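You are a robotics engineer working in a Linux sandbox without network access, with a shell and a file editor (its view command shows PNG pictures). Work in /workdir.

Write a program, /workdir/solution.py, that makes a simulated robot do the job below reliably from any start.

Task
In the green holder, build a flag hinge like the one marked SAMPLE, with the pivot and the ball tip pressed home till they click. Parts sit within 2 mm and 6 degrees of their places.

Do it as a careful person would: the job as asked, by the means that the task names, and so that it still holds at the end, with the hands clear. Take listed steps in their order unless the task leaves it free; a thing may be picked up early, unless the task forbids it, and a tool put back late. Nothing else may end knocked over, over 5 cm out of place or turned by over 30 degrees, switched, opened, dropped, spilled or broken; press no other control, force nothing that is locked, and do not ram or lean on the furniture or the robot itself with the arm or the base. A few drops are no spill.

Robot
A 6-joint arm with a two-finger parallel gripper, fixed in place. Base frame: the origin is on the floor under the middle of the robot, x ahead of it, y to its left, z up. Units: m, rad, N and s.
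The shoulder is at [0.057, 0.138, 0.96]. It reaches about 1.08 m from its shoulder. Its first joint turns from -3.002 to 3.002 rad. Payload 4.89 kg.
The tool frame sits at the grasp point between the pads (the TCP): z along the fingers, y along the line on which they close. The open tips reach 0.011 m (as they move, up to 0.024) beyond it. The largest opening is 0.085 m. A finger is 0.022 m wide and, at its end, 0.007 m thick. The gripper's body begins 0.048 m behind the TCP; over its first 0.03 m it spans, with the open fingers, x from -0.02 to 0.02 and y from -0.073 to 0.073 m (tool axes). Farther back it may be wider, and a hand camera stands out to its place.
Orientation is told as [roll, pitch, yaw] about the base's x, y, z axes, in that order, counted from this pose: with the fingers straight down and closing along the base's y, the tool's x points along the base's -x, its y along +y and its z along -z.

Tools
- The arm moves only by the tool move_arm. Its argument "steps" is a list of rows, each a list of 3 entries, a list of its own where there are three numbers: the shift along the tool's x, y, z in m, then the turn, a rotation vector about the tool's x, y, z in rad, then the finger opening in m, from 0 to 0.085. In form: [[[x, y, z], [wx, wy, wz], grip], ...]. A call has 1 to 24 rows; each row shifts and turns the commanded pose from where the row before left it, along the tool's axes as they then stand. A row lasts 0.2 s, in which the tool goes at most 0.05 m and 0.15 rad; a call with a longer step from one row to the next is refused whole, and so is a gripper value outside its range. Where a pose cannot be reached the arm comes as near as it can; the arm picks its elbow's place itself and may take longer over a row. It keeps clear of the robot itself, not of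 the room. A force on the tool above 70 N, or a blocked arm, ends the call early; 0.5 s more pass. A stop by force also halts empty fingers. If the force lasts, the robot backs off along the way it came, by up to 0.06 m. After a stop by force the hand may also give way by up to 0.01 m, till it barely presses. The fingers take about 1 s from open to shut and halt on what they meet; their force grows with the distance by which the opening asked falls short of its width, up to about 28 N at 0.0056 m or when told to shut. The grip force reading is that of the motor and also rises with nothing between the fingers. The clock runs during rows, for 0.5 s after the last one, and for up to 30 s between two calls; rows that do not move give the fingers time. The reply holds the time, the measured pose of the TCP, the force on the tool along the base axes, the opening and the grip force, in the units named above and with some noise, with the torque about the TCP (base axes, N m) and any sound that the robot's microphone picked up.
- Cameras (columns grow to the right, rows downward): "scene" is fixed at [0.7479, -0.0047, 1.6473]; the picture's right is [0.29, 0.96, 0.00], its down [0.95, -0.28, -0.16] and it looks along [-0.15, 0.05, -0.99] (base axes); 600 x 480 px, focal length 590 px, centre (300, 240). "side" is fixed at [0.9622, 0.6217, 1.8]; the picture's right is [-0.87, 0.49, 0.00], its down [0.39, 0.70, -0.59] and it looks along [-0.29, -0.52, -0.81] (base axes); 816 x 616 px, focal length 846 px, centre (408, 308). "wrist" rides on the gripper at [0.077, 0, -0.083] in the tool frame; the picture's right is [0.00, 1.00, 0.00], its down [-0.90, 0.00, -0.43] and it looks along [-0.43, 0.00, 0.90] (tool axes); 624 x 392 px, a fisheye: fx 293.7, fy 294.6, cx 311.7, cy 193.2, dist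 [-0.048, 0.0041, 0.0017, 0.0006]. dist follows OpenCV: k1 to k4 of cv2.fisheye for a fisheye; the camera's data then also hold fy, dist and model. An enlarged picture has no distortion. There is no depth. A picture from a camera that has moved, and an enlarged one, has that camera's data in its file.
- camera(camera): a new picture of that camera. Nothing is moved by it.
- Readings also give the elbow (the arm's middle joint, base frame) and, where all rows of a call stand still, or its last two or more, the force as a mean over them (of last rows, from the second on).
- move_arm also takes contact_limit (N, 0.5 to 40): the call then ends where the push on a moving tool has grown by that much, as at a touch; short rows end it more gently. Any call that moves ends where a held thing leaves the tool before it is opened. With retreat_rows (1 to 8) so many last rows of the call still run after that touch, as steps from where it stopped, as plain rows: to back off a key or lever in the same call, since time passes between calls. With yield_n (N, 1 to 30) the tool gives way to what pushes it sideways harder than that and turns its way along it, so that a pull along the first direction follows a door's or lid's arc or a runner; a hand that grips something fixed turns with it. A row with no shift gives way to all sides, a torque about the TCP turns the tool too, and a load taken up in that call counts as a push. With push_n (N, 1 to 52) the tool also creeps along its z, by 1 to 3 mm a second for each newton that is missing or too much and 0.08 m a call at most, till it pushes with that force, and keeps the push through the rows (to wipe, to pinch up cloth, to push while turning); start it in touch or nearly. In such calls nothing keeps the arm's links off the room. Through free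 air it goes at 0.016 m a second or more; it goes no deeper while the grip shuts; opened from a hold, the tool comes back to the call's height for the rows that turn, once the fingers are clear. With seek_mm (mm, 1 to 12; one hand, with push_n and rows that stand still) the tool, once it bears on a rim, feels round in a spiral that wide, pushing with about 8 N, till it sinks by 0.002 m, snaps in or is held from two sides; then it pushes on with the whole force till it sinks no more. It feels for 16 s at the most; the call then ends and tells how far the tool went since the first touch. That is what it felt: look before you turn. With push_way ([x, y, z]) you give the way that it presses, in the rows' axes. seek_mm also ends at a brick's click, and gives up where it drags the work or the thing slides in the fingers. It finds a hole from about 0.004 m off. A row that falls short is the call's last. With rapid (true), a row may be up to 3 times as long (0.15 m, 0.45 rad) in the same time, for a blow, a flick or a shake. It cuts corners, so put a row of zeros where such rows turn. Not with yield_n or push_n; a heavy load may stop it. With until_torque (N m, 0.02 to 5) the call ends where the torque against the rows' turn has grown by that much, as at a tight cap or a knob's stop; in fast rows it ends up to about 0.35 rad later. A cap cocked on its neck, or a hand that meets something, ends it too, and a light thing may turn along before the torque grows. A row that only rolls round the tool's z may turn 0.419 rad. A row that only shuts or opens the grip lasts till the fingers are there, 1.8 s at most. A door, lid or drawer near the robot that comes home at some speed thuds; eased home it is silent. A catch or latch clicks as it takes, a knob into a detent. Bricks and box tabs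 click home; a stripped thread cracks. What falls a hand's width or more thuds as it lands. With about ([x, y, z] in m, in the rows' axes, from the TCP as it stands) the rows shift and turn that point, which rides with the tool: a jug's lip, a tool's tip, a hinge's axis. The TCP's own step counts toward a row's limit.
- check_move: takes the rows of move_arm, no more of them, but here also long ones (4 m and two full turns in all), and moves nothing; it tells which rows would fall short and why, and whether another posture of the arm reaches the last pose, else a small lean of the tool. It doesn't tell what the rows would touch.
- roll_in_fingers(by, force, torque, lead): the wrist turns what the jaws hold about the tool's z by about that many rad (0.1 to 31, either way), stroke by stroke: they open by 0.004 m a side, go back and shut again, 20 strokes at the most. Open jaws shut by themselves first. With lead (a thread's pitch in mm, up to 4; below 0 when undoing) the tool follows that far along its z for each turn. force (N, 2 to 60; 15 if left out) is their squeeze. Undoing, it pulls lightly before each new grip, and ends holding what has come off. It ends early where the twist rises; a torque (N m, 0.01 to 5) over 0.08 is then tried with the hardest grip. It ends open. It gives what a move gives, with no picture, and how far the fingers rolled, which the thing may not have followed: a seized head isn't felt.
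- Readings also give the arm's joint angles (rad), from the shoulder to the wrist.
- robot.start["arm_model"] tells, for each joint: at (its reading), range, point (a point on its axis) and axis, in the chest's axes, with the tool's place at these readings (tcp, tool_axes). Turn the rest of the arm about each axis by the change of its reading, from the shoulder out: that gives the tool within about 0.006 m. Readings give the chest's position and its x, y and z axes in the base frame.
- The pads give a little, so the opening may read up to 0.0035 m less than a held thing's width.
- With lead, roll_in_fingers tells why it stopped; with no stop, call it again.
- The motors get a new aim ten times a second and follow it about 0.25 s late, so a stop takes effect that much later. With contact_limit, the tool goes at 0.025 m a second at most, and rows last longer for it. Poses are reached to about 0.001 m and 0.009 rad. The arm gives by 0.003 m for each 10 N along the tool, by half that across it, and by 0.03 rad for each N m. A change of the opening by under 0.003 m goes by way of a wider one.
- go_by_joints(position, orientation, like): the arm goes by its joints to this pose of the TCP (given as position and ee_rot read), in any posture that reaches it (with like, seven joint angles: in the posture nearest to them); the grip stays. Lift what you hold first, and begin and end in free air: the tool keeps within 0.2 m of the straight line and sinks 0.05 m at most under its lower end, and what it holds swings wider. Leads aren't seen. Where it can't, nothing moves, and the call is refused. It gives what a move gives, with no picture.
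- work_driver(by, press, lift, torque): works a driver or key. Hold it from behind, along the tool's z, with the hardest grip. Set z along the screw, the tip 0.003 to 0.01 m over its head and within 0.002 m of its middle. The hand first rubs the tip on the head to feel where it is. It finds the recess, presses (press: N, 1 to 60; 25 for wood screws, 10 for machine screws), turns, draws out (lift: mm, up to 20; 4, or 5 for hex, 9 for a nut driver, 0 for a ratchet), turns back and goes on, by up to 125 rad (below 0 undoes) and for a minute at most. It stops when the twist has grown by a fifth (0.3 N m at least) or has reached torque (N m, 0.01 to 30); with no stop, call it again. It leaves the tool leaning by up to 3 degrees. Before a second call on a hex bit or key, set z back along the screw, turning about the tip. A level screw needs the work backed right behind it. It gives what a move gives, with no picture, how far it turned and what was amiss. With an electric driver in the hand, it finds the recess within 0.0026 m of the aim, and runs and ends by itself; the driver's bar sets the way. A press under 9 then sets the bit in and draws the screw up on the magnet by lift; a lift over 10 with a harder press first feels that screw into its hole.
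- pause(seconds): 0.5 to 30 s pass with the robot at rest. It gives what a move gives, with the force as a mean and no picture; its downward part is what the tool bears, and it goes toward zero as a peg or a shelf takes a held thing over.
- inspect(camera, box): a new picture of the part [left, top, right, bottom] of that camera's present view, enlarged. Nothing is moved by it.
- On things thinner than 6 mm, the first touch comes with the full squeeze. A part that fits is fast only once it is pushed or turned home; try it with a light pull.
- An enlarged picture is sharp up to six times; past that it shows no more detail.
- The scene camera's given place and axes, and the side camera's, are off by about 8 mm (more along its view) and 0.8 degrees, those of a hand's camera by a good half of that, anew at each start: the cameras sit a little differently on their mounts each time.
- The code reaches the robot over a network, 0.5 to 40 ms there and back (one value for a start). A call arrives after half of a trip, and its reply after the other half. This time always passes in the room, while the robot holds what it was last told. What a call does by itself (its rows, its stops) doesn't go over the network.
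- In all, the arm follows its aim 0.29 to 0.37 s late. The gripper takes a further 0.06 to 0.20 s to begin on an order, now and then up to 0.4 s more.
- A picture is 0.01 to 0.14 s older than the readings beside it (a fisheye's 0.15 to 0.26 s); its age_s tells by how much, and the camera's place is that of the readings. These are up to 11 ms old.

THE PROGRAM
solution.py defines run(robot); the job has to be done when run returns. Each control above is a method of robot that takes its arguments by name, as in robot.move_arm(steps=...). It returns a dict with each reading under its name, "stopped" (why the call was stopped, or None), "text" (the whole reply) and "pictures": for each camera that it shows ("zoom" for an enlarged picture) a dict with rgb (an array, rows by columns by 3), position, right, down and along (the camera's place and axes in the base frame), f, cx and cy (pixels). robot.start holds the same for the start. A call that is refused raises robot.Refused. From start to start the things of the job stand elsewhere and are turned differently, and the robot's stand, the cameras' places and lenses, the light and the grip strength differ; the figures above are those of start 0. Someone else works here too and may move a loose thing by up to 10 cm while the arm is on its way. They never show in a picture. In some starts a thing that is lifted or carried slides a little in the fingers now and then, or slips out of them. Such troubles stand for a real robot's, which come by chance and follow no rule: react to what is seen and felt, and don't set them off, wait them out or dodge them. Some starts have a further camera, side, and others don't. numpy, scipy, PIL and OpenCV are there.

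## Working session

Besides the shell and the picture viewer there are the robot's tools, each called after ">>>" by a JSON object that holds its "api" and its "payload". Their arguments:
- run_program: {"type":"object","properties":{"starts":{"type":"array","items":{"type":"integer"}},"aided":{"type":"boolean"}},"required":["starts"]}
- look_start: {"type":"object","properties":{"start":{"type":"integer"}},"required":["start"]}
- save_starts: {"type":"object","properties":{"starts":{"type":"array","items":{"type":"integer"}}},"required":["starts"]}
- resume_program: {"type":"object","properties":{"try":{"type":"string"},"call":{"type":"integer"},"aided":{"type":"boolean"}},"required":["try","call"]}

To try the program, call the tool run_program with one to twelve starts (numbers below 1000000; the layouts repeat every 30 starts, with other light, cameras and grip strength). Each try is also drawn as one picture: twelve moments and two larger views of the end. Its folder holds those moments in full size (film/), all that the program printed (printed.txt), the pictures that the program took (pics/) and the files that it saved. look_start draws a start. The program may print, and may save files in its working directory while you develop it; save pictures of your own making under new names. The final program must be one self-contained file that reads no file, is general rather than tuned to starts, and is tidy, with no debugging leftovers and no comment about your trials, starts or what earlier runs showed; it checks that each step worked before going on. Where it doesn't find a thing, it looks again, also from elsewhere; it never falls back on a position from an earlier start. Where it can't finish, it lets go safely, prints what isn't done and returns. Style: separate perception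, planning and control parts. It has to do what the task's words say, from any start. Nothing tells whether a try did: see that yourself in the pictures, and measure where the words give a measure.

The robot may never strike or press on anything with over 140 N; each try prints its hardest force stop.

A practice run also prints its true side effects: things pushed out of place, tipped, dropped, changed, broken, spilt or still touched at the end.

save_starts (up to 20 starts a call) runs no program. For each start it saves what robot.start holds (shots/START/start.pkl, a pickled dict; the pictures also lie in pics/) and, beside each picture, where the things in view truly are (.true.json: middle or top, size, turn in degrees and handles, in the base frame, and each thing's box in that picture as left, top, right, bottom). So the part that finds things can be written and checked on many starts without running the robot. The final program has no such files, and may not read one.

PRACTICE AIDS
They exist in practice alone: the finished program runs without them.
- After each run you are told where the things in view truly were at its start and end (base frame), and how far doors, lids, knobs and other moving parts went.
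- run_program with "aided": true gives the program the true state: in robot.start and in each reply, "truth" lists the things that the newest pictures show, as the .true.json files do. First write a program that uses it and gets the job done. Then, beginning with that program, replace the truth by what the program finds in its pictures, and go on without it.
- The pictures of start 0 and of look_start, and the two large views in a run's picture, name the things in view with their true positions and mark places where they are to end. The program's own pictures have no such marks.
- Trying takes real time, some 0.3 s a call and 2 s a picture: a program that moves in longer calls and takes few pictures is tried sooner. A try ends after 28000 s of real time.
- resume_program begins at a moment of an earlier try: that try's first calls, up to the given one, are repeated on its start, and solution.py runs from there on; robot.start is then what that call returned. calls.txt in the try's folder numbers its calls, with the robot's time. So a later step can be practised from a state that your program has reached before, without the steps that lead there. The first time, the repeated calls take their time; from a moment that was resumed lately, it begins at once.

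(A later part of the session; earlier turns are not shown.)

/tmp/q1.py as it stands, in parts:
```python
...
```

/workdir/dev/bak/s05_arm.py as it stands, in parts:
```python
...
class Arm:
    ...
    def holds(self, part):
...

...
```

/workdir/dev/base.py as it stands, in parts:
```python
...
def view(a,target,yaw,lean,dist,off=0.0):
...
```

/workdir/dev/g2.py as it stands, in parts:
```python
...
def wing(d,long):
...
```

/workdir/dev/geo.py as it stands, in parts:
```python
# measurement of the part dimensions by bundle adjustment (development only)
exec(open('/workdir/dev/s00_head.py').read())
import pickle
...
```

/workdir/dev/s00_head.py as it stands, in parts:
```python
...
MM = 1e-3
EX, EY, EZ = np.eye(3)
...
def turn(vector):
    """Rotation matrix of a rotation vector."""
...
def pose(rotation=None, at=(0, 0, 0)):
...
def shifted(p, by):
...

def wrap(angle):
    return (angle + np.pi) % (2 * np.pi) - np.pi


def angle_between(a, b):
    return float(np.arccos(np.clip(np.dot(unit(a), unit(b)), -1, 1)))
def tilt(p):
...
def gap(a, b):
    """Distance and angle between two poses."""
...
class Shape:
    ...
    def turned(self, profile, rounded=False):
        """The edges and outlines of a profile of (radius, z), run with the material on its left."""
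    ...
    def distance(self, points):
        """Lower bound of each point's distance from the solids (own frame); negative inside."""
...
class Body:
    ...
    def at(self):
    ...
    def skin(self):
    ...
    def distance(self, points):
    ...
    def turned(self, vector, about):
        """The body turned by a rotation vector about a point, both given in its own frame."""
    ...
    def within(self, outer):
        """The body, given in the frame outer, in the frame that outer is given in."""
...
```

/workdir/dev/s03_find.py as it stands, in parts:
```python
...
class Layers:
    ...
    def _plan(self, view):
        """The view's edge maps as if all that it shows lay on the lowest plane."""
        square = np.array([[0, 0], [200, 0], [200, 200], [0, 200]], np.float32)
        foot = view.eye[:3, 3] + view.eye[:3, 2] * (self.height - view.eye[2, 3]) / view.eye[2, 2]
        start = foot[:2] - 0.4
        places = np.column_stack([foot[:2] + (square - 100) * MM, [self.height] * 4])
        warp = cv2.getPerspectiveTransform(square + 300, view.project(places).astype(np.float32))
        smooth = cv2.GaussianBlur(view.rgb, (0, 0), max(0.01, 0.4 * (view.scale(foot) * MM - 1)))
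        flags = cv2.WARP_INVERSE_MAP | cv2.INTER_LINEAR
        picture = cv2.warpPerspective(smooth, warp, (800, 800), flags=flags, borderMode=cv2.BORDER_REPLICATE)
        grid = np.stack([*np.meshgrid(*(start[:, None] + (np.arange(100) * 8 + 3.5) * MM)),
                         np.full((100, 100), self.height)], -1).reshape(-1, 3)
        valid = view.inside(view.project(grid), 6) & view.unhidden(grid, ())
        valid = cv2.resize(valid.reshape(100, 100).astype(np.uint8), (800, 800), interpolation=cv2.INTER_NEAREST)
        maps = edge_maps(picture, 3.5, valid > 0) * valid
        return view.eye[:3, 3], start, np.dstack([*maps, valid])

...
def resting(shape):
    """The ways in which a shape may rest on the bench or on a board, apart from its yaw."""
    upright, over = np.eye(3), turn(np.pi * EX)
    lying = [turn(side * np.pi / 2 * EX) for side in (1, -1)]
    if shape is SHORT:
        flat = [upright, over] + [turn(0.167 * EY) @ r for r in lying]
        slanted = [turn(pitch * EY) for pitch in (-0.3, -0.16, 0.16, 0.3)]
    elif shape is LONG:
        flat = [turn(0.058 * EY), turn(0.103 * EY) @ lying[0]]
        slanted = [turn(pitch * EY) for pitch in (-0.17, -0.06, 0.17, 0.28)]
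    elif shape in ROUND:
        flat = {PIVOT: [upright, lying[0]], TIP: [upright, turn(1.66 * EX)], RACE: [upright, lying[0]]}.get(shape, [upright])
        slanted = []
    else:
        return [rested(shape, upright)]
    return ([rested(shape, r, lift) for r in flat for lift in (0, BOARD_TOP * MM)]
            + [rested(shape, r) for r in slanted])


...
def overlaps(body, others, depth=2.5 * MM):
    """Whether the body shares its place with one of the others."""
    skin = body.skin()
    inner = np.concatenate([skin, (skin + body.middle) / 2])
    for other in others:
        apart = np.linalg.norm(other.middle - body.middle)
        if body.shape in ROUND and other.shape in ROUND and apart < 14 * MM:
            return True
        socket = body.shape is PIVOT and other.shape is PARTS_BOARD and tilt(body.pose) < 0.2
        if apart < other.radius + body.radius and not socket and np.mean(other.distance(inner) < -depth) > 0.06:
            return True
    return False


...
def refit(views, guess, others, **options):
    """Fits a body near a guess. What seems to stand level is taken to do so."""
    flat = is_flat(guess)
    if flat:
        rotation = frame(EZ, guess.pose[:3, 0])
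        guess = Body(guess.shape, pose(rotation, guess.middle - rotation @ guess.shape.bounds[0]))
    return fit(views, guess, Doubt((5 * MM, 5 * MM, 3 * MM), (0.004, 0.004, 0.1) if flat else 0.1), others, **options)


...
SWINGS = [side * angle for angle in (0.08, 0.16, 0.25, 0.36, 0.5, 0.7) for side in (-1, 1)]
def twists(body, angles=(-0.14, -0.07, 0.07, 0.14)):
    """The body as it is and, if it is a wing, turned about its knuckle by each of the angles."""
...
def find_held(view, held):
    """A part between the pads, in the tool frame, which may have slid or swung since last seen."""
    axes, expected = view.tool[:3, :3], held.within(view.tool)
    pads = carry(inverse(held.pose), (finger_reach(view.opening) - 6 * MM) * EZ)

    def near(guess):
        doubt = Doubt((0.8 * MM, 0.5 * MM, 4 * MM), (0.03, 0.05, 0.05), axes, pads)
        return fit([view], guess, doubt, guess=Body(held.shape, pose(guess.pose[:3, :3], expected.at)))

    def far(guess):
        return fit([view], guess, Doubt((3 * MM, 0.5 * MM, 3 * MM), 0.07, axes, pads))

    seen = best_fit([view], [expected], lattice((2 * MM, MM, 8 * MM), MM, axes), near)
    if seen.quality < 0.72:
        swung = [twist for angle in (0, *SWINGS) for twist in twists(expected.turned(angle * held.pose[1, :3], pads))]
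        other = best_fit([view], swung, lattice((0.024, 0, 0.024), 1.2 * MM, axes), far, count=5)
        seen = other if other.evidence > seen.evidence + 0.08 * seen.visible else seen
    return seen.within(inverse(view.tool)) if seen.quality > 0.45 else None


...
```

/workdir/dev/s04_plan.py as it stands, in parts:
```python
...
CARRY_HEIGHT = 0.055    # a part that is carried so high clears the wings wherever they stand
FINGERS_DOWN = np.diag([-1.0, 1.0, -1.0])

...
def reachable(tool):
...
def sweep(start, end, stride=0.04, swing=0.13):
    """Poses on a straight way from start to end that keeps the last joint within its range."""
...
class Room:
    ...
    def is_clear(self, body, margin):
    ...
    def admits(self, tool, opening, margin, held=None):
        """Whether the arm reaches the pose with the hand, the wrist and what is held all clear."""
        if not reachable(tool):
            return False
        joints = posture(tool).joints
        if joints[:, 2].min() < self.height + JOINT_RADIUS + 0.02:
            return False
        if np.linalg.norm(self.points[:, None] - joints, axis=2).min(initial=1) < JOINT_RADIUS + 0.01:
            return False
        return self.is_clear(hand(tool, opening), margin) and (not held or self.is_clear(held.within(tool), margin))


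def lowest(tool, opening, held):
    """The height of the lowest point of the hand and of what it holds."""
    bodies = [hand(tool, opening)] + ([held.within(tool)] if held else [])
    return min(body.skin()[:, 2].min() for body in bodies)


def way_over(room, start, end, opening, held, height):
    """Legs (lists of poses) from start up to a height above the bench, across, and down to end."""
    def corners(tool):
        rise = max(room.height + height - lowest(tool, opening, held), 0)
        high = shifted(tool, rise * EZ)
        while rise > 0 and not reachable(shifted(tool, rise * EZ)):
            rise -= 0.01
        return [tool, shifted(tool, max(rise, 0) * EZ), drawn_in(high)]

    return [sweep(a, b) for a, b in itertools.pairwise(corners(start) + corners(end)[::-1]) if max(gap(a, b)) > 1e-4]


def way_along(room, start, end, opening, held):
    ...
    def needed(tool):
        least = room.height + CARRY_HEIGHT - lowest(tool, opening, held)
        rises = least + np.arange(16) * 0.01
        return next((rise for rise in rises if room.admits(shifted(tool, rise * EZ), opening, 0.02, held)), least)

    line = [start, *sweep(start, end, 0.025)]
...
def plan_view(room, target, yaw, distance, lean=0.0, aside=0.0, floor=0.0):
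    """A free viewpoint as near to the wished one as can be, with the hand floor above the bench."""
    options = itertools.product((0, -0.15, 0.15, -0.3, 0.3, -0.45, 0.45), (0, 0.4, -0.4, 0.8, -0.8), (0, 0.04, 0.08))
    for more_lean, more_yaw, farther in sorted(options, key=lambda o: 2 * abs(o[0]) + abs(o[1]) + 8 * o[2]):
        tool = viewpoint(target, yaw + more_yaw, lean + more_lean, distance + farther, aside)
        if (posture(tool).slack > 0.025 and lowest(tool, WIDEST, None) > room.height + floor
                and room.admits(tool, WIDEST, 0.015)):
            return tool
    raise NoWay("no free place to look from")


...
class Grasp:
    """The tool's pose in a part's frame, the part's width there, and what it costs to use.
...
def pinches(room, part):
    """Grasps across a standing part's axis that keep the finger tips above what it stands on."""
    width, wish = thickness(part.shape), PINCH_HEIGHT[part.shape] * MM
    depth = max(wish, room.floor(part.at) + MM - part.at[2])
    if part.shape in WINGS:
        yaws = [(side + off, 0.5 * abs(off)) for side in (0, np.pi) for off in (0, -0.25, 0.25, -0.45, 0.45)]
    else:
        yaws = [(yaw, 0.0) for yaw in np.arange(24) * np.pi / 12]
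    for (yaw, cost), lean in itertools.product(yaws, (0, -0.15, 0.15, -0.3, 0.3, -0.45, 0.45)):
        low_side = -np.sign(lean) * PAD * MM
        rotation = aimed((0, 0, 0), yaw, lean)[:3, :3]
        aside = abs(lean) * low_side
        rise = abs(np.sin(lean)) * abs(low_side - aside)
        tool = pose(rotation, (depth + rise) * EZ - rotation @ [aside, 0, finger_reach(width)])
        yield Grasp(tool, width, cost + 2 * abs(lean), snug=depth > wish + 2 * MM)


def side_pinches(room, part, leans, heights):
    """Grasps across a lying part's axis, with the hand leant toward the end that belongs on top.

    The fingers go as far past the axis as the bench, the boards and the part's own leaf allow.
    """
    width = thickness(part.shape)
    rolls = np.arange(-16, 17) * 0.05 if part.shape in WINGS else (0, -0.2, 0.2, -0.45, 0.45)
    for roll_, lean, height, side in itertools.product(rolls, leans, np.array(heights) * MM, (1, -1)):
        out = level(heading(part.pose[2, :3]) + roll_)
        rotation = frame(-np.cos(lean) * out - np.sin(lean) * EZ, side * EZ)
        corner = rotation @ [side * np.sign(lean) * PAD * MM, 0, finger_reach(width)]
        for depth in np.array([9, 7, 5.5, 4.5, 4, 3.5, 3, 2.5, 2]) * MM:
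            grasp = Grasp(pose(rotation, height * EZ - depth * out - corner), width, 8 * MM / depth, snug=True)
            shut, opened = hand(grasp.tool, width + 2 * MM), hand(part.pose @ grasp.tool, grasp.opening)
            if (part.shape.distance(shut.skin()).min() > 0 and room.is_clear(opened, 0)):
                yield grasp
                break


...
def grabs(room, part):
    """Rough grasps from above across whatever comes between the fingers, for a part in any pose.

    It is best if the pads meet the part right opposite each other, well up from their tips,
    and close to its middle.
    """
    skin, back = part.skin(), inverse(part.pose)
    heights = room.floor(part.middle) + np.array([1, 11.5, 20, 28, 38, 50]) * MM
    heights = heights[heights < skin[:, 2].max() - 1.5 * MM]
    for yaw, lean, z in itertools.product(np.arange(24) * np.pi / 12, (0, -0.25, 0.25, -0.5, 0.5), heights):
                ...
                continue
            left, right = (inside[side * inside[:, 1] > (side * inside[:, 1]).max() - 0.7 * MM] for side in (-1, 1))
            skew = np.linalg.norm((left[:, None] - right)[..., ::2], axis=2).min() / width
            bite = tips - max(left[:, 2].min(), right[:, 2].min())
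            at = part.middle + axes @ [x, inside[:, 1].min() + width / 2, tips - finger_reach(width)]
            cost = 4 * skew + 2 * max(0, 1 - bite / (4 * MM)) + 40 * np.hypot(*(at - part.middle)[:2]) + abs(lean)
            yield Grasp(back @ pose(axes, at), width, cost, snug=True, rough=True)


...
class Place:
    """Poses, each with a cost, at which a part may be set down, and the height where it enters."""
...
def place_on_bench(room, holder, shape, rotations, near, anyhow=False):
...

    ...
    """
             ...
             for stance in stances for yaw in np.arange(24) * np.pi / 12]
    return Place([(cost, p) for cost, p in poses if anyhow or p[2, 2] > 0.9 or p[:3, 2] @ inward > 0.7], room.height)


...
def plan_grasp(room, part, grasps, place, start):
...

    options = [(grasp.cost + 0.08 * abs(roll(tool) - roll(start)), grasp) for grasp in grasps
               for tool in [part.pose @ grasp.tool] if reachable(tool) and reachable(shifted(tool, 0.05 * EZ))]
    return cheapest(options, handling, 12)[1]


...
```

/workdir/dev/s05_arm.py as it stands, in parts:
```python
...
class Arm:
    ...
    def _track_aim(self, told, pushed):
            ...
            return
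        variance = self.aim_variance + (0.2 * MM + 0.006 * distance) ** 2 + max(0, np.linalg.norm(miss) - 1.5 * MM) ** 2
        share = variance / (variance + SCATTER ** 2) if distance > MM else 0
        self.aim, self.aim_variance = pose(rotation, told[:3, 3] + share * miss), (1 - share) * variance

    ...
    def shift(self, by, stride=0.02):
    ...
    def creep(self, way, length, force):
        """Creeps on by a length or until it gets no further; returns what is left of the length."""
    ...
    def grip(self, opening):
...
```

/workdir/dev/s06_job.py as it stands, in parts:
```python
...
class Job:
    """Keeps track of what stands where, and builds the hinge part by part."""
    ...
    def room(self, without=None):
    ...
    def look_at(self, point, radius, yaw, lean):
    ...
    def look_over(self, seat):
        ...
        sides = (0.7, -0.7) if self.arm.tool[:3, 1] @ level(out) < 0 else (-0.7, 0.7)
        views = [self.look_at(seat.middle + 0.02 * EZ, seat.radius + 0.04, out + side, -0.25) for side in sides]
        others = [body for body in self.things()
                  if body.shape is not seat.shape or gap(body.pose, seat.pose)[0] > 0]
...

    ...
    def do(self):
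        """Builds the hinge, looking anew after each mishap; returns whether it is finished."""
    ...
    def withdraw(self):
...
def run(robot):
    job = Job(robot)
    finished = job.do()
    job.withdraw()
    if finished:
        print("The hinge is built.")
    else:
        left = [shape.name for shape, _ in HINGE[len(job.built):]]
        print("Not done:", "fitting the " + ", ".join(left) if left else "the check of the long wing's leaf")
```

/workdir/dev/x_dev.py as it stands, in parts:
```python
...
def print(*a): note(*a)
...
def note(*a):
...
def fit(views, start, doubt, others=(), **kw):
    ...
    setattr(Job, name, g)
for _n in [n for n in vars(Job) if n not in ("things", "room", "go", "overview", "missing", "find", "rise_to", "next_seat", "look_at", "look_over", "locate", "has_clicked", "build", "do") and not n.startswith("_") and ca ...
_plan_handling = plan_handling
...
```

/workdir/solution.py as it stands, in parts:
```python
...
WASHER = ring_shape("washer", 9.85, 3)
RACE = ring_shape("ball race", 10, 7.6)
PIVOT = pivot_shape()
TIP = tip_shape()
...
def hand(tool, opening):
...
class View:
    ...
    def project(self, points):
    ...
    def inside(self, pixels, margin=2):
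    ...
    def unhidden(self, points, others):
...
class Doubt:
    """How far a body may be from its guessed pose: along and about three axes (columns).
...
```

```bash
cd /workdir/dev; python - <<'E'
def rep(a,b,n=1):
    global s
    assert s.count(a)==n,(a,s.count(a)); s=s.replace(a,b)
def load(x):
    global s,p
    p=x; s=open(p).read()
def save(): open(p,'w').write(s)
load('s00_head.py')
rep('''def wrap(angle):
    return (angle + np.pi) % (2 * np.pi) - np.pi


''','')
save()
load('s03_find.py')
rep('''        valid = view.inside(view.project(grid), 6) & view.unhidden(grid, ())
        valid = cv2.resize(valid.reshape(100, 100).astype(np.uint8), (800, 800), interpolation=cv2.INTER_NEAREST)
''','''        valid = view.inside(view.project(grid), 6) & view.unhidden(grid, ())
        valid = np.kron(valid.reshape(100, 100), np.ones((8, 8), np.uint8))
''')
rep('''        flat = {PIVOT: [upright, lying[0]], TIP: [upright, turn(1.66 * EX)], RACE: [upright, lying[0]]}.get(shape, [upright])
''','''        flat = [upright] + {PIVOT: lying[:1], TIP: [turn(1.66 * EX)], RACE: lying[:1], WASHER: []}[shape]
''')
rep('''        if apart < other.radius + body.radius and not socket and np.mean(other.distance(inner) < -depth) > 0.06:
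''','''        near = apart < other.radius + body.radius
        if near and not socket and np.mean(other.distance(inner) < -depth) > 0.06:
''')
rep('''    return fit(views, guess, Doubt((5 * MM, 5 * MM, 3 * MM), (0.004, 0.004, 0.1) if flat else 0.1), others, **options)
''','''    doubt = Doubt((5 * MM, 5 * MM, 3 * MM), (0.004, 0.004, 0.1) if flat else 0.1)
    return fit(views, guess, doubt, others, **options)
''')
rep('''        swung = [twist for angle in (0, *SWINGS) for twist in twists(expected.turned(angle * held.pose[1, :3], pads))]
''','''        swung = [twist for angle in (0, *SWINGS)
                 for twist in twists(expected.turned(angle * held.pose[1, :3], pads))]
''')
save()
load('s04_plan.py')
rep('''        return self.is_clear(hand(tool, opening), margin) and (not held or self.is_clear(held.within(tool), margin))
''','''        return all(self.is_clear(body, margin) for body in carried(tool, opening, held))
''')
rep('''def lowest(tool, opening, held):
    """The height of the lowest point of the hand and of what it holds."""
    bodies = [hand(tool, opening)] + ([held.within(tool)] if held else [])
    return min(body.skin()[:, 2].min() for body in bodies)
''','''def carried(tool, opening, held):
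    """The hand at a tool pose, and what it holds."""
    return [hand(tool, opening)] + ([held.within(tool)] if held else [])


def lowest(tool, opening, held=None):
    """The height of the lowest point of the hand and of what it holds."""
    return min(body.skin()[:, 2].min() for body in carried(tool, opening, held))
''')
rep('''    return [sweep(a, b) for a, b in itertools.pairwise(corners(start) + corners(end)[::-1]) if max(gap(a, b)) > 1e-4]
''','''    legs = itertools.pairwise(corners(start) + corners(end)[::-1])
    return [sweep(a, b) for a, b in legs if max(gap(a, b)) > 1e-4]
''')
rep('''        rises = least + np.arange(16) * 0.01
        return next((rise for rise in rises if room.admits(shifted(tool, rise * EZ), opening, 0.02, held)), least)
''','''        for rise in least + np.arange(16) * 0.01:
            if room.admits(shifted(tool, rise * EZ), opening, 0.02, held):
                return rise
        return least
''')
rep('''    options = itertools.product((0, -0.15, 0.15, -0.3, 0.3, -0.45, 0.45), (0, 0.4, -0.4, 0.8, -0.8), (0, 0.04, 0.08))
''','''    options = itertools.product(LEANS, (0, 0.4, -0.4, 0.8, -0.8), (0, 0.04, 0.08))
''')
rep('''itertools.product(yaws, (0, -0.15, 0.15, -0.3, 0.3, -0.45, 0.45)):''','''itertools.product(yaws, LEANS):''')
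rep('''FINGERS_DOWN = np.diag''','''LEANS = (0, -0.15, 0.15, -0.3, 0.3, -0.45, 0.45)    # of the hand, where it cannot be upright
FINGERS_DOWN = np.diag''')
rep('''            grasp = Grasp(pose(rotation, height * EZ - depth * out - corner), width, 8 * MM / depth, snug=True)
            shut, opened = hand(grasp.tool, width + 2 * MM), hand(part.pose @ grasp.tool, grasp.opening)
            if (part.shape.distance(shut.skin()).min() > 0 and room.is_clear(opened, 0)):
''','''            tool = pose(rotation, height * EZ - depth * out - corner)
            grasp = Grasp(tool, width, 8 * MM / depth, snug=True)
            shut, opened = hand(tool, width + 2 * MM), hand(part.pose @ tool, grasp.opening)
            if part.shape.distance(shut.skin()).min() > 0 and room.is_clear(opened, 0):
''')
rep('''            left, right = (inside[side * inside[:, 1] > (side * inside[:, 1]).max() - 0.7 * MM] for side in (-1, 1))
''','''            left = inside[inside[:, 1] < inside[:, 1].min() + 0.7 * MM]
            right = inside[inside[:, 1] > inside[:, 1].max() - 0.7 * MM]
''')
rep('''            cost = 4 * skew + 2 * max(0, 1 - bite / (4 * MM)) + 40 * np.hypot(*(at - part.middle)[:2]) + abs(lean)
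''','''            lever = np.hypot(*(at - part.middle)[:2])
            cost = 4 * skew + 2 * max(0, 1 - bite / (4 * MM)) + 40 * lever + abs(lean)
''')
rep('''    return Place([(cost, p) for cost, p in poses if anyhow or p[2, 2] > 0.9 or p[:3, 2] @ inward > 0.7], room.height)
''','''    poses = [(cost, p) for cost, p in poses if anyhow or p[2, 2] > 0.9 or p[:3, 2] @ inward > 0.7]
    return Place(poses, room.height)
''')
rep('''               for tool in [part.pose @ grasp.tool] if reachable(tool) and reachable(shifted(tool, 0.05 * EZ))]
''','''               for tool in [part.pose @ grasp.tool]
               if reachable(tool) and reachable(shifted(tool, 0.05 * EZ))]
''')
import re
s=re.sub(r'(lowest\([^()]*), None\)',r'\1)',s)
save()
load('s05_arm.py')
rep('''        variance = self.aim_variance + (0.2 * MM + 0.006 * distance) ** 2 + max(0, np.linalg.norm(miss) - 1.5 * MM) ** 2
''','''        surprise = max(0, np.linalg.norm(miss) - 1.5 * MM)
        variance = self.aim_variance + (0.2 * MM + 0.006 * distance) ** 2 + surprise ** 2
''')
save()
load('s06_job.py')
rep('''        views = [self.look_at(seat.middle + 0.02 * EZ, seat.radius + 0.04, out + side, -0.25) for side in sides]
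''','''        point = seat.middle + 0.02 * EZ
        views = [self.look_at(point, seat.radius + 0.04, out + side, -0.25) for side in sides]
''')
s=re.sub(r'(lowest\([^()]*), None\)',r'\1)',s)
rep('''    finished = job.do()
    job.withdraw()
''','''    try:
        finished = job.do()
    finally:
        job.withdraw()
''')
rep('''        print("Not done:", "fitting the " + ", ".join(left) if left else "the check of the long wing's leaf")
''','''        print(f"Not done: fitting the {', '.join(left)}." if left else "Not done: truing up the long wing.")
''')
save()
E
awk 'length>110{print FILENAME":"FNR": "$0}' s0*.py; grep -n "lowest(" s0*.py | cut -c1-150; grep -n "wrap(" s0*.py x_dev.py lib.py | grep -v _wrap
cat > x_slide.py <<'E'

# dev test: the pivot slides to its thin end at the lift (first time) and on the way (second time)
_pu = Job.pick_up
_SL = [0]
def _pu2(s, part, grasp):
    _pu(s, part, grasp)
    if part.shape is PIVOT and _SL[0] < 2 and tilt(part.pose) < 0.1:
        _SL[0] += 1
        z = s.arm.tool[2, 3]; down = s.held.within(s.arm.tool).at[2] - part.at[2]
        s.arm.creep(-EZ, down, 4); s.arm.grip(0.016); s.arm.shift(0.031 * EZ, 0.01); s.arm.grip(0)
        s.arm.shift((z - s.arm.tool[2, 3] + (0.031 if _SL[0] == 2 else 0)) * EZ, 0.01)
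        note("DROP slide", _SL[0], s.arm.opening)
        if _SL[0] == 2: s._skip = 1
Job.pick_up = _pu2
_cg = Job.check_grip
def _cg2(s):
    if getattr(s, "_skip", 0): s._skip = 0; return
    _cg(s)
Job.check_grip = _cg2
E
sed -i 's/"look_at", "look_over",/"look_at", "promise", "check_grip", "look_over",/' x_dev.py
./mk.sh x_dev.py x_slide.py; python -c "
import numpy as np
print(np.kron(np.ones((2,2),bool),np.ones((8,8),np.uint8)).dtype)
exec(open('/workdir/solution.py').read())"; python /tmp/q1.py | head -3
```

```text
s04_plan.py:124:def lowest(tool, opening, held=None):
s04_plan.py:132:        rise = max(room.height + height - lowest(tool, opening, held), 0)
s04_plan.py:145:        least = room.height + CARRY_HEIGHT - lowest(tool, opening, held)
s04_plan.py:188:        if (posture(tool).slack > 0.025 and lowest(tool, WIDEST) > room.height + floor
s04_plan.py:300:    back = (part.skin()[:, 2].max() + clear - lowest(tool, grasp.opening)) / -tool[2, 2]
s04_plan.py:359:        tool = shifted(tool, max(0, target[2, 3] + 1.5 * MM - lowest(tool, opening)) * EZ)
s06_job.py:44:        self.arm.rise(self.height + height - lowest(self.arm.tool, self.arm.opening, self.held))
s06_job.py:383:        self.arm.shift(max(top + 0.012 - lowest(self.arm.tool, self.arm.opening), 0.02) * EZ)
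s06_job.py:387:        self.arm.creep(-EZ, lowest(self.arm.tool, self.arm.opening) - self.height, 3)
s06_job.py:436:                self.arm.creep(-EZ, lowest(self.arm.tool, self.arm.opening) - self.height, 3)
uint8
pivot [764.88  -9.05 786.91] axis [ 0.123 -0.216  0.969] yaw -102.7 q 0.81 10.516452312469482
True 0.0 [[-0.671 -0.731 -0.123  0.776]
 [-0.737  0.64   0.216 -0.028]
```

>>> {"api": "run_program", "payload": {"starts": [66,79,88]}}

```text
start 66: the program ran to its end; ended at 2861 s after 947 calls; force stops 0; side effects: none; picture: runs/024_start66/film.png
truly, at the start (base frame, m): short hinge wing middle [0.845, -0.299, 0.773], turned 21.0 degrees; brass washer middle [0.841, 0.245, 0.771], turned -91.0 degrees; black ball race middle [0.84, 0.199, 0.774], turned -91.0 degrees; brass washer middle [0.838, 0.153, 0.771], turned -91.0 degrees; long hinge wing middle [0.638, -0.02, 0.772], turned -132.0 degrees; stepped pivot middle [0.889, 0.233, 0.812], turned -91.0 degrees; ball tip middle [0.899, 0.163, 0.775], turned -118.0 degrees; parts board middle [0.77, -0.155, 0.768], turned -90.0 degrees
truly, at the end (base frame, m): short hinge wing middle [0.81, 0.016, 0.781], turned -90.0 degrees; brass washer middle [0.81, 0.035, 0.816], turned -98.0 degrees; black ball race middle [0.81, 0.035, 0.811], turned -106.0 degrees; brass washer middle [0.81, 0.035, 0.805], turned -90.0 degrees; long hinge wing middle [0.811, 0.069, 0.84], turned 89.0 degrees; stepped pivot middle [0.81, 0.035, 0.823], turned -99.0 degrees; ball tip middle [0.81, 0.035, 0.88], turned -60.0 degrees; parts board middle [0.861, 0.198, 0.772], turned -91.0 degrees; parts board middle [0.77, -0.155, 0.768], turned -90.0 degrees; raking hook middle [1.19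, 0.179, 0.937], turned -87.0 degrees
truly, parts that move: press ram slides from 0 (shut) to 86 (open) mm: -0 at the start, -0 to -0 on the way, -0 at the end; hinge's free leaf turns from 178 (shut) to 0 (open) degrees: -0 at the start, -0 to -0 on the way, -0 at the end; hinge's free leaf turns from 178 (shut) to 0 (open) degrees: -0 at the start, -0 to -0 on the way, -0 at the end; hinge's free leaf turns from 178 (shut) to 0 (open) degrees: -0 at the start, -0 to -0 on the way, -0 at the end
The hinge is built.

start 79: the program ran to its end; ended at 678 s after 305 calls; force stops 0; side effects: none; picture: runs/024_start79/film.png
truly, at the start (base frame, m): short hinge wing middle [0.84, -0.266, 0.783], turned 119.0 degrees; brass washer middle [0.973, 0.145, 0.771], turned -122.0 degrees; black ball race middle [0.949, 0.106, 0.774], turned -122.0 degrees; brass washer middle [0.924, 0.067, 0.771], turned -122.0 degrees; long hinge wing middle [0.823, -0.101, 0.772], turned -117.0 degrees; stepped pivot middle [1.009, 0.109, 0.812], turned -122.0 degrees; ball tip middle [0.974, 0.054, 0.775], turned -122.0 degrees
truly, at the end (base frame, m): short hinge wing middle [0.91, -0.034, 0.781], turned -90.0 degrees; brass washer middle [0.91, -0.015, 0.816], turned -152.0 degrees; black ball race middle [0.91, -0.015, 0.811], turned -122.0 degrees; brass washer middle [0.91, -0.015, 0.805], turned -137.0 degrees; long hinge wing middle [0.91, 0.019, 0.84], turned 90.0 degrees; stepped pivot middle [0.91, -0.015, 0.823], turned -134.0 degrees; ball tip middle [0.91, -0.015, 0.88], turned -119.0 degrees; parts board middle [0.967, 0.094, 0.772], turned -122.0 degrees; parts board middle [0.872, -0.253, 0.768], turned -83.0 degrees; raking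 hook middle [1.29, 0.129, 0.937], turned -87.0 degrees
truly, parts that move: press ram slides from 0 (shut) to 86 (open) mm: -0 at the start, -0 to -0 on the way, -0 at the end; hinge's free leaf turns from 178 (shut) to 0 (open) degrees: -0 at the start, -0 to -0 on the way, -0 at the end
The hinge is built.

start 88: the program ran to its end; ended at 528 s after 195 calls; force stops 9, the hardest at 259 N; side effects: pressed on fl holder with the arm or base; picture: runs/024_start88/film.png
truly, at the start (base frame, m): short hinge wing middle [0.695, -0.072, 0.773], turned -100.0 degrees; brass washer middle [0.812, 0.28, 0.771], turned -119.0 degrees; black ball race middle [0.79, 0.24, 0.774], turned -119.0 degrees; brass washer middle [0.768, 0.2, 0.771], turned -119.0 degrees; long hinge wing middle [0.901, -0.109, 0.772], turned -66.0 degrees; stepped pivot middle [0.85, 0.247, 0.812], turned -119.0 degrees; ball tip middle [0.833, 0.22, 0.775], turned -119.0 degrees; parts board middle [0.82, -0.105, 0.768], turned -90.0 degrees
truly, at the end (base frame, m): short hinge wing middle [0.86, 0.065, 0.781], turned -90.0 degrees; brass washer middle [0.859, 0.278, 0.771], turned -119.0 degrees; black ball race middle [0.842, 0.236, 0.774], turned -118.0 degrees; brass washer middle [0.821, 0.196, 0.771], turned -118.0 degrees; long hinge wing middle [0.901, -0.109, 0.772], turned -66.0 degrees; stepped pivot middle [0.9, 0.248, 0.812], turned -116.0 degrees; ball tip middle [0.88, 0.219, 0.775], turned -117.0 degrees; parts board middle [0.86, 0.228, 0.772], turned -115.0 degrees; parts board middle [0.82, -0.105, 0.768], turned -90.0 degrees; raking hook middle [1.24, 0.229, 0.937], turned -87.0 degrees
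truly, parts that move: press ram slides from 0 (shut) to 86 (open) mm: -0 at the start, -0 to -0 on the way, -0 at the end
Not done: fitting the short wing, pivot, washer, ball race, washer, long wing, ball tip.
```

```bash
cd /workdir; grep -v "   #[0-9]* view" runs/024_start88/log.txt | sed -n '30,150p' | cut -c1-230
```

```text
       long wing [887.2, -75.6, 751.8] ax [0.018, -0.06, 0.998] yaw -66.1 q 0.86
       short wing [698.0, -52.8, 750.6] ax [-0.004, 0.002, 1.0] yaw -99.8 q 0.88
       pivot [849.9, 247.8, 760.1] ax [-0.003, -0.001, 1.0] yaw -118.5 q 0.84
       ball race [790.0, 240.5, 770.2] ax [0.001, 0.0, 1.0] yaw -118.5 q 0.97
       washer [768.0, 200.1, 770.4] ax [-0.001, -0.001, 1.0] yaw -104.3 q 0.93
       washer [812.2, 280.9, 770.0] ax [-0.001, -0.0, 1.0] yaw -126.9 q 0.91
       ball tip [833.7, 220.2, 760.5] ax [0.002, 0.001, 1.0] yaw -118.7 q 0.72
< search 27s
< take_stock 28s
< take_bearings 36s
> add_next
> approach short wing [698.0, -52.8, 750.6] ax [-0.004, 0.002, 1.0] yaw -99.8 q 0.88
      plan goal cost 0.00 snug False tool z [0.0, -0.0, -1.0] y [-0.99, 0.17, -0.0] 0.2s
> stand_off short wing [698.0, -52.8, 750.6] ax [-0.004, 0.002, 1.0] yaw -99.8 q 0.88
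   #30 t84.2 [17]  p[699.4, -52.2, 901.1] F[-0.22, -0.02, 0.38] w0.0524 g0.0  
> check_surroundings
      find_again [13]  short wing [698.0, -52.9, 749.6] ax [0.0, -0.001, 1.0] yaw -99.7 q 0.84 moved [0.0, -0.1, -1.1] 0deg
      find_again [14]  short wing [698.1, -52.4, 748.3] ax [0.001, 0.0, 1.0] yaw -99.7 q 0.88 moved [0.1, 0.4, -2.3] 0deg
> stand_off short wing [698.1, -52.4, 748.3] ax [0.001, 0.0, 1.0] yaw -99.7 q 0.88
   #33 t89.6 [5]  p[696.9, -52.5, 829.1] F[0.38, -0.16, -0.6] w0.0524 g0.0  
      find_again [14, 15]  short wing [698.0, -52.6, 749.1] ax [0.0, -0.0, 1.0] yaw -99.7 q 0.88 moved [-0.1, -0.2, 0.7] 0deg
< approach 6s
> pick_up short wing [698.0, -52.6, 749.1] ax [0.0, -0.0, 1.0] yaw -99.7 q 0.88
   #35 t93.0 [4]  p[697.4, -53.1, 821.9] F[0.36, -0.2, -0.05] w0.0325 g0.0  
   #36 t94.5 [4]  p[698.3, -52.7, 823.9] F[0.08, -0.22, -0.22] w0.0325 g0.1  
   #37 t97.3 [11] push_n=5 p[698.2, -52.7, 802.5] F[0.09, -0.1, -0.05] w0.0325 g0.1  
   #38 t98.3 [2] push_n=5 p[698.2, -52.9, 798.8] F[0.12, 0.03, 0.15] w0.0325 g0.0  
   #39 t99.4 [2] push_n=2.5 p[698.3, -52.9, 796.8] F[0.02, -0.1, -0.2] w0.0325 g0.2  
   #40 t100.4 [2] push_n=2.5 p[698.4, -52.9, 794.7] F[0.09, 0.08, 0.03] w0.0325 g0.0  
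   #41 t102.3 [4]  p[698.3, -52.8, 794.7] F[-0.17, 0.15, 0.0] w0.02 g23.7  
   #42 t104.3 [7]  p[698.0, -52.7, 829.4] F[0.07, -0.05, -1.63] w0.02 g23.9  
> set_down
> line_up
   #43 t107.8 [17]  p[857.9, 83.5, 851.3] F[1.57, 0.63, 0.59] w0.0003 g18.3 stopped in row 14: the held thing left the tool; the commanded pose is now the measured one {'stopped in row 14': 'the held thing left the tool; the comma
!! the arm was stopped on its way: stopped in row 14: the held thing left the tool; the commanded pose is now the measured one
Mishap: the arm was stopped on its way: stopped in row 14: the held thing left the tool; the commanded pose is now the measured one.
> take_bearings
> clear_hand
   #44 t109.8 [4]  p[857.9, 83.4, 851.3] F[-0.14, 0.12, 0.22] w0.0299 g0.1  
   #45 t111.9 [7]  p[858.4, 83.2, 913.7] F[-0.02, -0.12, 0.26] w0.0299 g0.2  
> review
   #46 t114.8 [11]  p[836.0, 45.2, 919.7] F[0.14, 0.21, 0.23] w0.0299 g0.0  
   #48 t119.3 [18]  p[834.9, 87.0, 919.1] F[0.23, -0.16, 0.18] w0.0299 g0.0  
      find_over [16, 17] NONE short wing [864.3, 84.0, 759.2] ax [-0.368, -0.089, 0.926] yaw -89.7 q 0.25 moved [4.3, -1.0, 1.2] 22deg
< review 10s
> take_stock
   #50 t132.2 [14]  p[653.2, 390.3, 1130.5] F[-0.46, 0.35, 0.31] w0.0299 g0.0  
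   #52 t134.6 [8]  p[721.8, 236.9, 1129.2] F[0.23, -0.53, -0.08] w0.0299 g0.1  
   #54 t137.1 [8]  p[756.7, 74.5, 1130.8] F[0.08, -0.82, 0.04] w0.0299 g0.1  
   #56 t139.5 [8]  p[754.8, -91.4, 1130.3] F[0.02, -0.38, -0.11] w0.0299 g0.1  
   #58 t142.0 [8]  p[713.7, -261.0, 1129.1] F[-0.44, -0.17, 0.06] w0.0299 g0.1  
> search
       holder [860.0, 85.0, 758.0] ax [0.001, 0.001, 1.0] yaw -90.0 q 0.71
       sample [984.8, -38.9, 748.5] ax [-0.009, -0.008, 1.0] yaw -90.0 q 0.69
       parts board [809.4, 229.9, 749.8] ax [-0.002, -0.001, 1.0] yaw -118.5 q 0.89
       peg board [844.3, -140.0, 750.5] ax [0.002, -0.002, 1.0] yaw -89.9 q 0.93
       long wing [887.2, -75.9, 752.2] ax [0.017, -0.06, 0.998] yaw -66.1 q 0.85
       short wing [791.9, 57.7, 760.0] ax [0.981, -0.045, 0.19] yaw -90.7 q 0.84
       pivot [850.1, 247.7, 760.1] ax [-0.004, -0.0, 1.0] yaw -118.5 q 0.83
       ball race [790.2, 240.5, 769.5] ax [0.002, 0.0, 1.0] yaw -118.5 q 0.92
       washer [768.2, 200.0, 769.5] ax [-0.001, -0.0, 1.0] yaw -132.6 q 0.90
       washer [812.3, 280.9, 769.9] ax [-0.001, -0.001, 1.0] yaw -103.7 q 0.89
       ball tip [834.0, 220.1, 759.6] ax [0.003, 0.0, 1.0] yaw -121.6 q 0.73
< search 27s
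< take_stock 28s
< take_bearings 38s
> add_next
> approach short wing [791.9, 57.7, 760.0] ax [0.981, -0.045, 0.19] yaw -90.7 q 0.84
      plan bench cost 1.14 snug True tool z [-0.11, -0.5, -0.86] y [-0.14, -0.85, 0.51] 11.4s
> stand_off short wing [791.9, 57.7, 760.0] ax [0.981, -0.045, 0.19] yaw -90.7 q 0.84
   #60 t177.5 [24]  p[816.8, 60.8, 949.9] F[-0.1, 0.2, -0.3] w0.0448 g0.0  
   #61 t180.2 [10]  p[838.3, 128.5, 888.3] F[-0.09, -0.09, -0.28] w0.0448 g0.1  
> check_surroundings
      find_again [23]  peg board [843.6, -140.9, 749.3] ax [0.001, 0.0, 1.0] yaw -90.0 q 0.96 moved [-0.7, -0.9, -1.2] 0deg
      find_again [23]  short wing [790.9, 56.5, 758.3] ax [0.983, -0.042, 0.18] yaw -90.9 q 0.88 moved [-1.1, -1.2, -1.7] 1deg
      find_again [24]  short wing [791.1, 56.8, 758.6] ax [0.982, -0.044, 0.184] yaw -90.9 q 0.90 moved [-0.8, -0.9, -1.4] 1deg
      plan bench cost 1.45 snug True tool z [-0.21, -0.44, -0.87] y [-0.13, -0.87, 0.47] 9.0s
> stand_off short wing [791.1, 56.8, 758.6] ax [0.982, -0.044, 0.184] yaw -90.9 q 0.84
   #64 t194.8 [6]  p[834.9, 82.4, 819.0] F[0.13, 0.0, -0.16] w0.0448 g0.0  
      find_again [24, 25]  short wing [791.3, 57.1, 759.0] ax [0.982, -0.045, 0.185] yaw -90.9 q 0.89 moved [0.2, 0.3, 0.4] 0deg
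< approach 28s
> pick_up short wing [791.3, 57.1, 759.0] ax [0.982, -0.045, 0.185] yaw -90.9 q 0.84
   #66 t199.5 [4]  p[833.9, 80.0, 812.9] F[0.1, -0.12, -0.01] w0.0248 g0.0  
   #67 t201.0 [4]  p[832.8, 79.4, 814.8] F[0.07, -0.19, 0.03] w0.0248 g0.1  
   #68 t204.6 [15] push_n=5 p[826.5, 66.0, 787.2] F[0.08, -0.09, -0.07] w0.0248 g0.1  
   #69 t205.8 [3] push_n=2.5 p[826.0, 64.7, 784.3] F[0.07, 0.07, 0.17] w0.0248 g0.0  
   #70 t206.9 [2] push_n=2.5 p[825.5, 63.8, 782.5] F[0.01, 0.09, -0.09] w0.0248 g0.1  
   #71 t208.5 [4]  p[825.6, 64.3, 785.1] F[-1.68, 1.47, 4.33] w0.0195 g23.6  
   #72 t210.6 [7]  p[825.0, 63.2, 817.7] F[0.11, -0.4, -1.4] w0.0195 g24.5  
> set_down
> line_up
   #73 t215.4 [19]  p[723.2, 119.1, 819.9] F[-0.19, -0.05, -1.29] w0.0195 g23.9  
> measure_held
      find_held [26]  short wing [728.6, 102.0, 781.9] ax [0.048, -0.004, 0.999] yaw -115.1 q 0.81 moved [-2.5, 1.8, 0.6] 5deg
   #75 t217.3 [5]  p[723.2, 119.0, 819.8] F[0.0, -0.6, -1.3] w0.0195 g24.1  {'out of reach, approached as far as the arm can': "row 1 (row 1: the arm would meet the robot's body; short by 0.02 m and 0.052 rad)"}
> measure_held
      find_held [27]  short wing [728.5, 101.8, 781.7] ax [0.05, -0.004, 0.999] yaw -115.1 q 0.81 moved [-0.1, -0.1, -0.1] 0deg
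   #77 t219.2 [5]  p[723.2, 119.0, 819.8] F[0.6, 0.7, -1.8] w0.0195 g23.7  {'out of reach, approached as far as the arm can': "row 1 (row 1: the arm would meet the robot's body; short by 0.019 m and 0.052 rad)"}
> measure_held
      find_held [28]  short wing [728.5, 101.8, 781.7] ax [0.049, -0.004, 0.999] yaw -115.1 q 0.82 moved [-0.0, 0.0, 0.0] 0deg
   #79 t221.2 [5]  p[723.2, 119.0, 819.8] F[-0.6, -0.2, -0.4] w0.0195 g24.2  {'out of reach, approached as far as the arm can': "row 1 (row 1: the arm would meet the robot's body; short by 0.02 m and 0.052 rad)"}
> measure_held
      find_held [29]  short wing [728.5, 101.8, 781.7] ax [0.05, -0.004, 0.999] yaw -115.1 q 0.80 moved [-0.0, -0.0, -0.1] 0deg
   #81 t223.2 [5]  p[723.2, 119.0, 819.8] F[-0.2, 0.1, -1.4] w0.0195 g23.7  {'out of reach, approached as far as the arm can': "row 1 (row 1: the arm would meet the robot's body; short by 0.02 m and 0.052 rad)"}
> measure_held
      find_held [30]  short wing [728.5, 101.8, 781.7] ax [0.05, -0.004, 0.999] yaw -115.1 q 0.81 moved [0.0, -0.0, -0.0] 0deg
!! there is no way to set the short wing down
Mishap: there is no way to set the short wing down.
> take_bearings
> clear_hand
   #83 t224.8 [5]  p[723.4, 119.0, 826.4] F[0.7, 0.2, -1.8] w0.0195 g23.8  {'out of reach, approached as far as the arm can': "row 1 (row 1: the arm would meet the robot's body; short by 0.004 m and 0.0 rad)"}
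> put_aside
   #84 t226.0 [4]  p[722.0, 119.5, 825.4] F[1.1, 0.2, -1.2] w0.0195 g23.7  {'out of reach, approached as far as the arm can': "row 1 (row 1: the arm would meet the robot's body; short by 0.005 m and 0.0 rad)"}
> let_down
   #85 t230.7 [20] push_n=3 p[722.7, 119.0, 803.8] F[0.01, -0.15, -1.48] w0.0195 g23.4  
   #86 t235.3 [20] push_n=3 p[722.8, 119.2, 788.0] F[-0.06, -0.04, -0.44] w0.0195 g24.1  
   #87 t237.9 [10] push_n=3 p[722.8, 119.2, 788.0] F[0.13, -0.36, 1.81] w0.0195 g23.7  
> release short wing [728.2, 101.8, 749.9] ax [0.047, -0.0, 0.999] yaw -115.2 q 0.81
   #88 t240.6 [4]  p[722.8, 119.2, 788.0] F[0.0, 0.1, 0.16] w0.0298 g0.0  
   #89 t242.5 [6]  p[722.0, 119.2, 829.9] F[-0.4, -0.01, 0.19] w0.0298 g0.1  
   #90 t244.1 [4]  p[723.9, 116.9, 828.8] F[7.2, -3.54, -3.69] w0.0387 g0.1  
```

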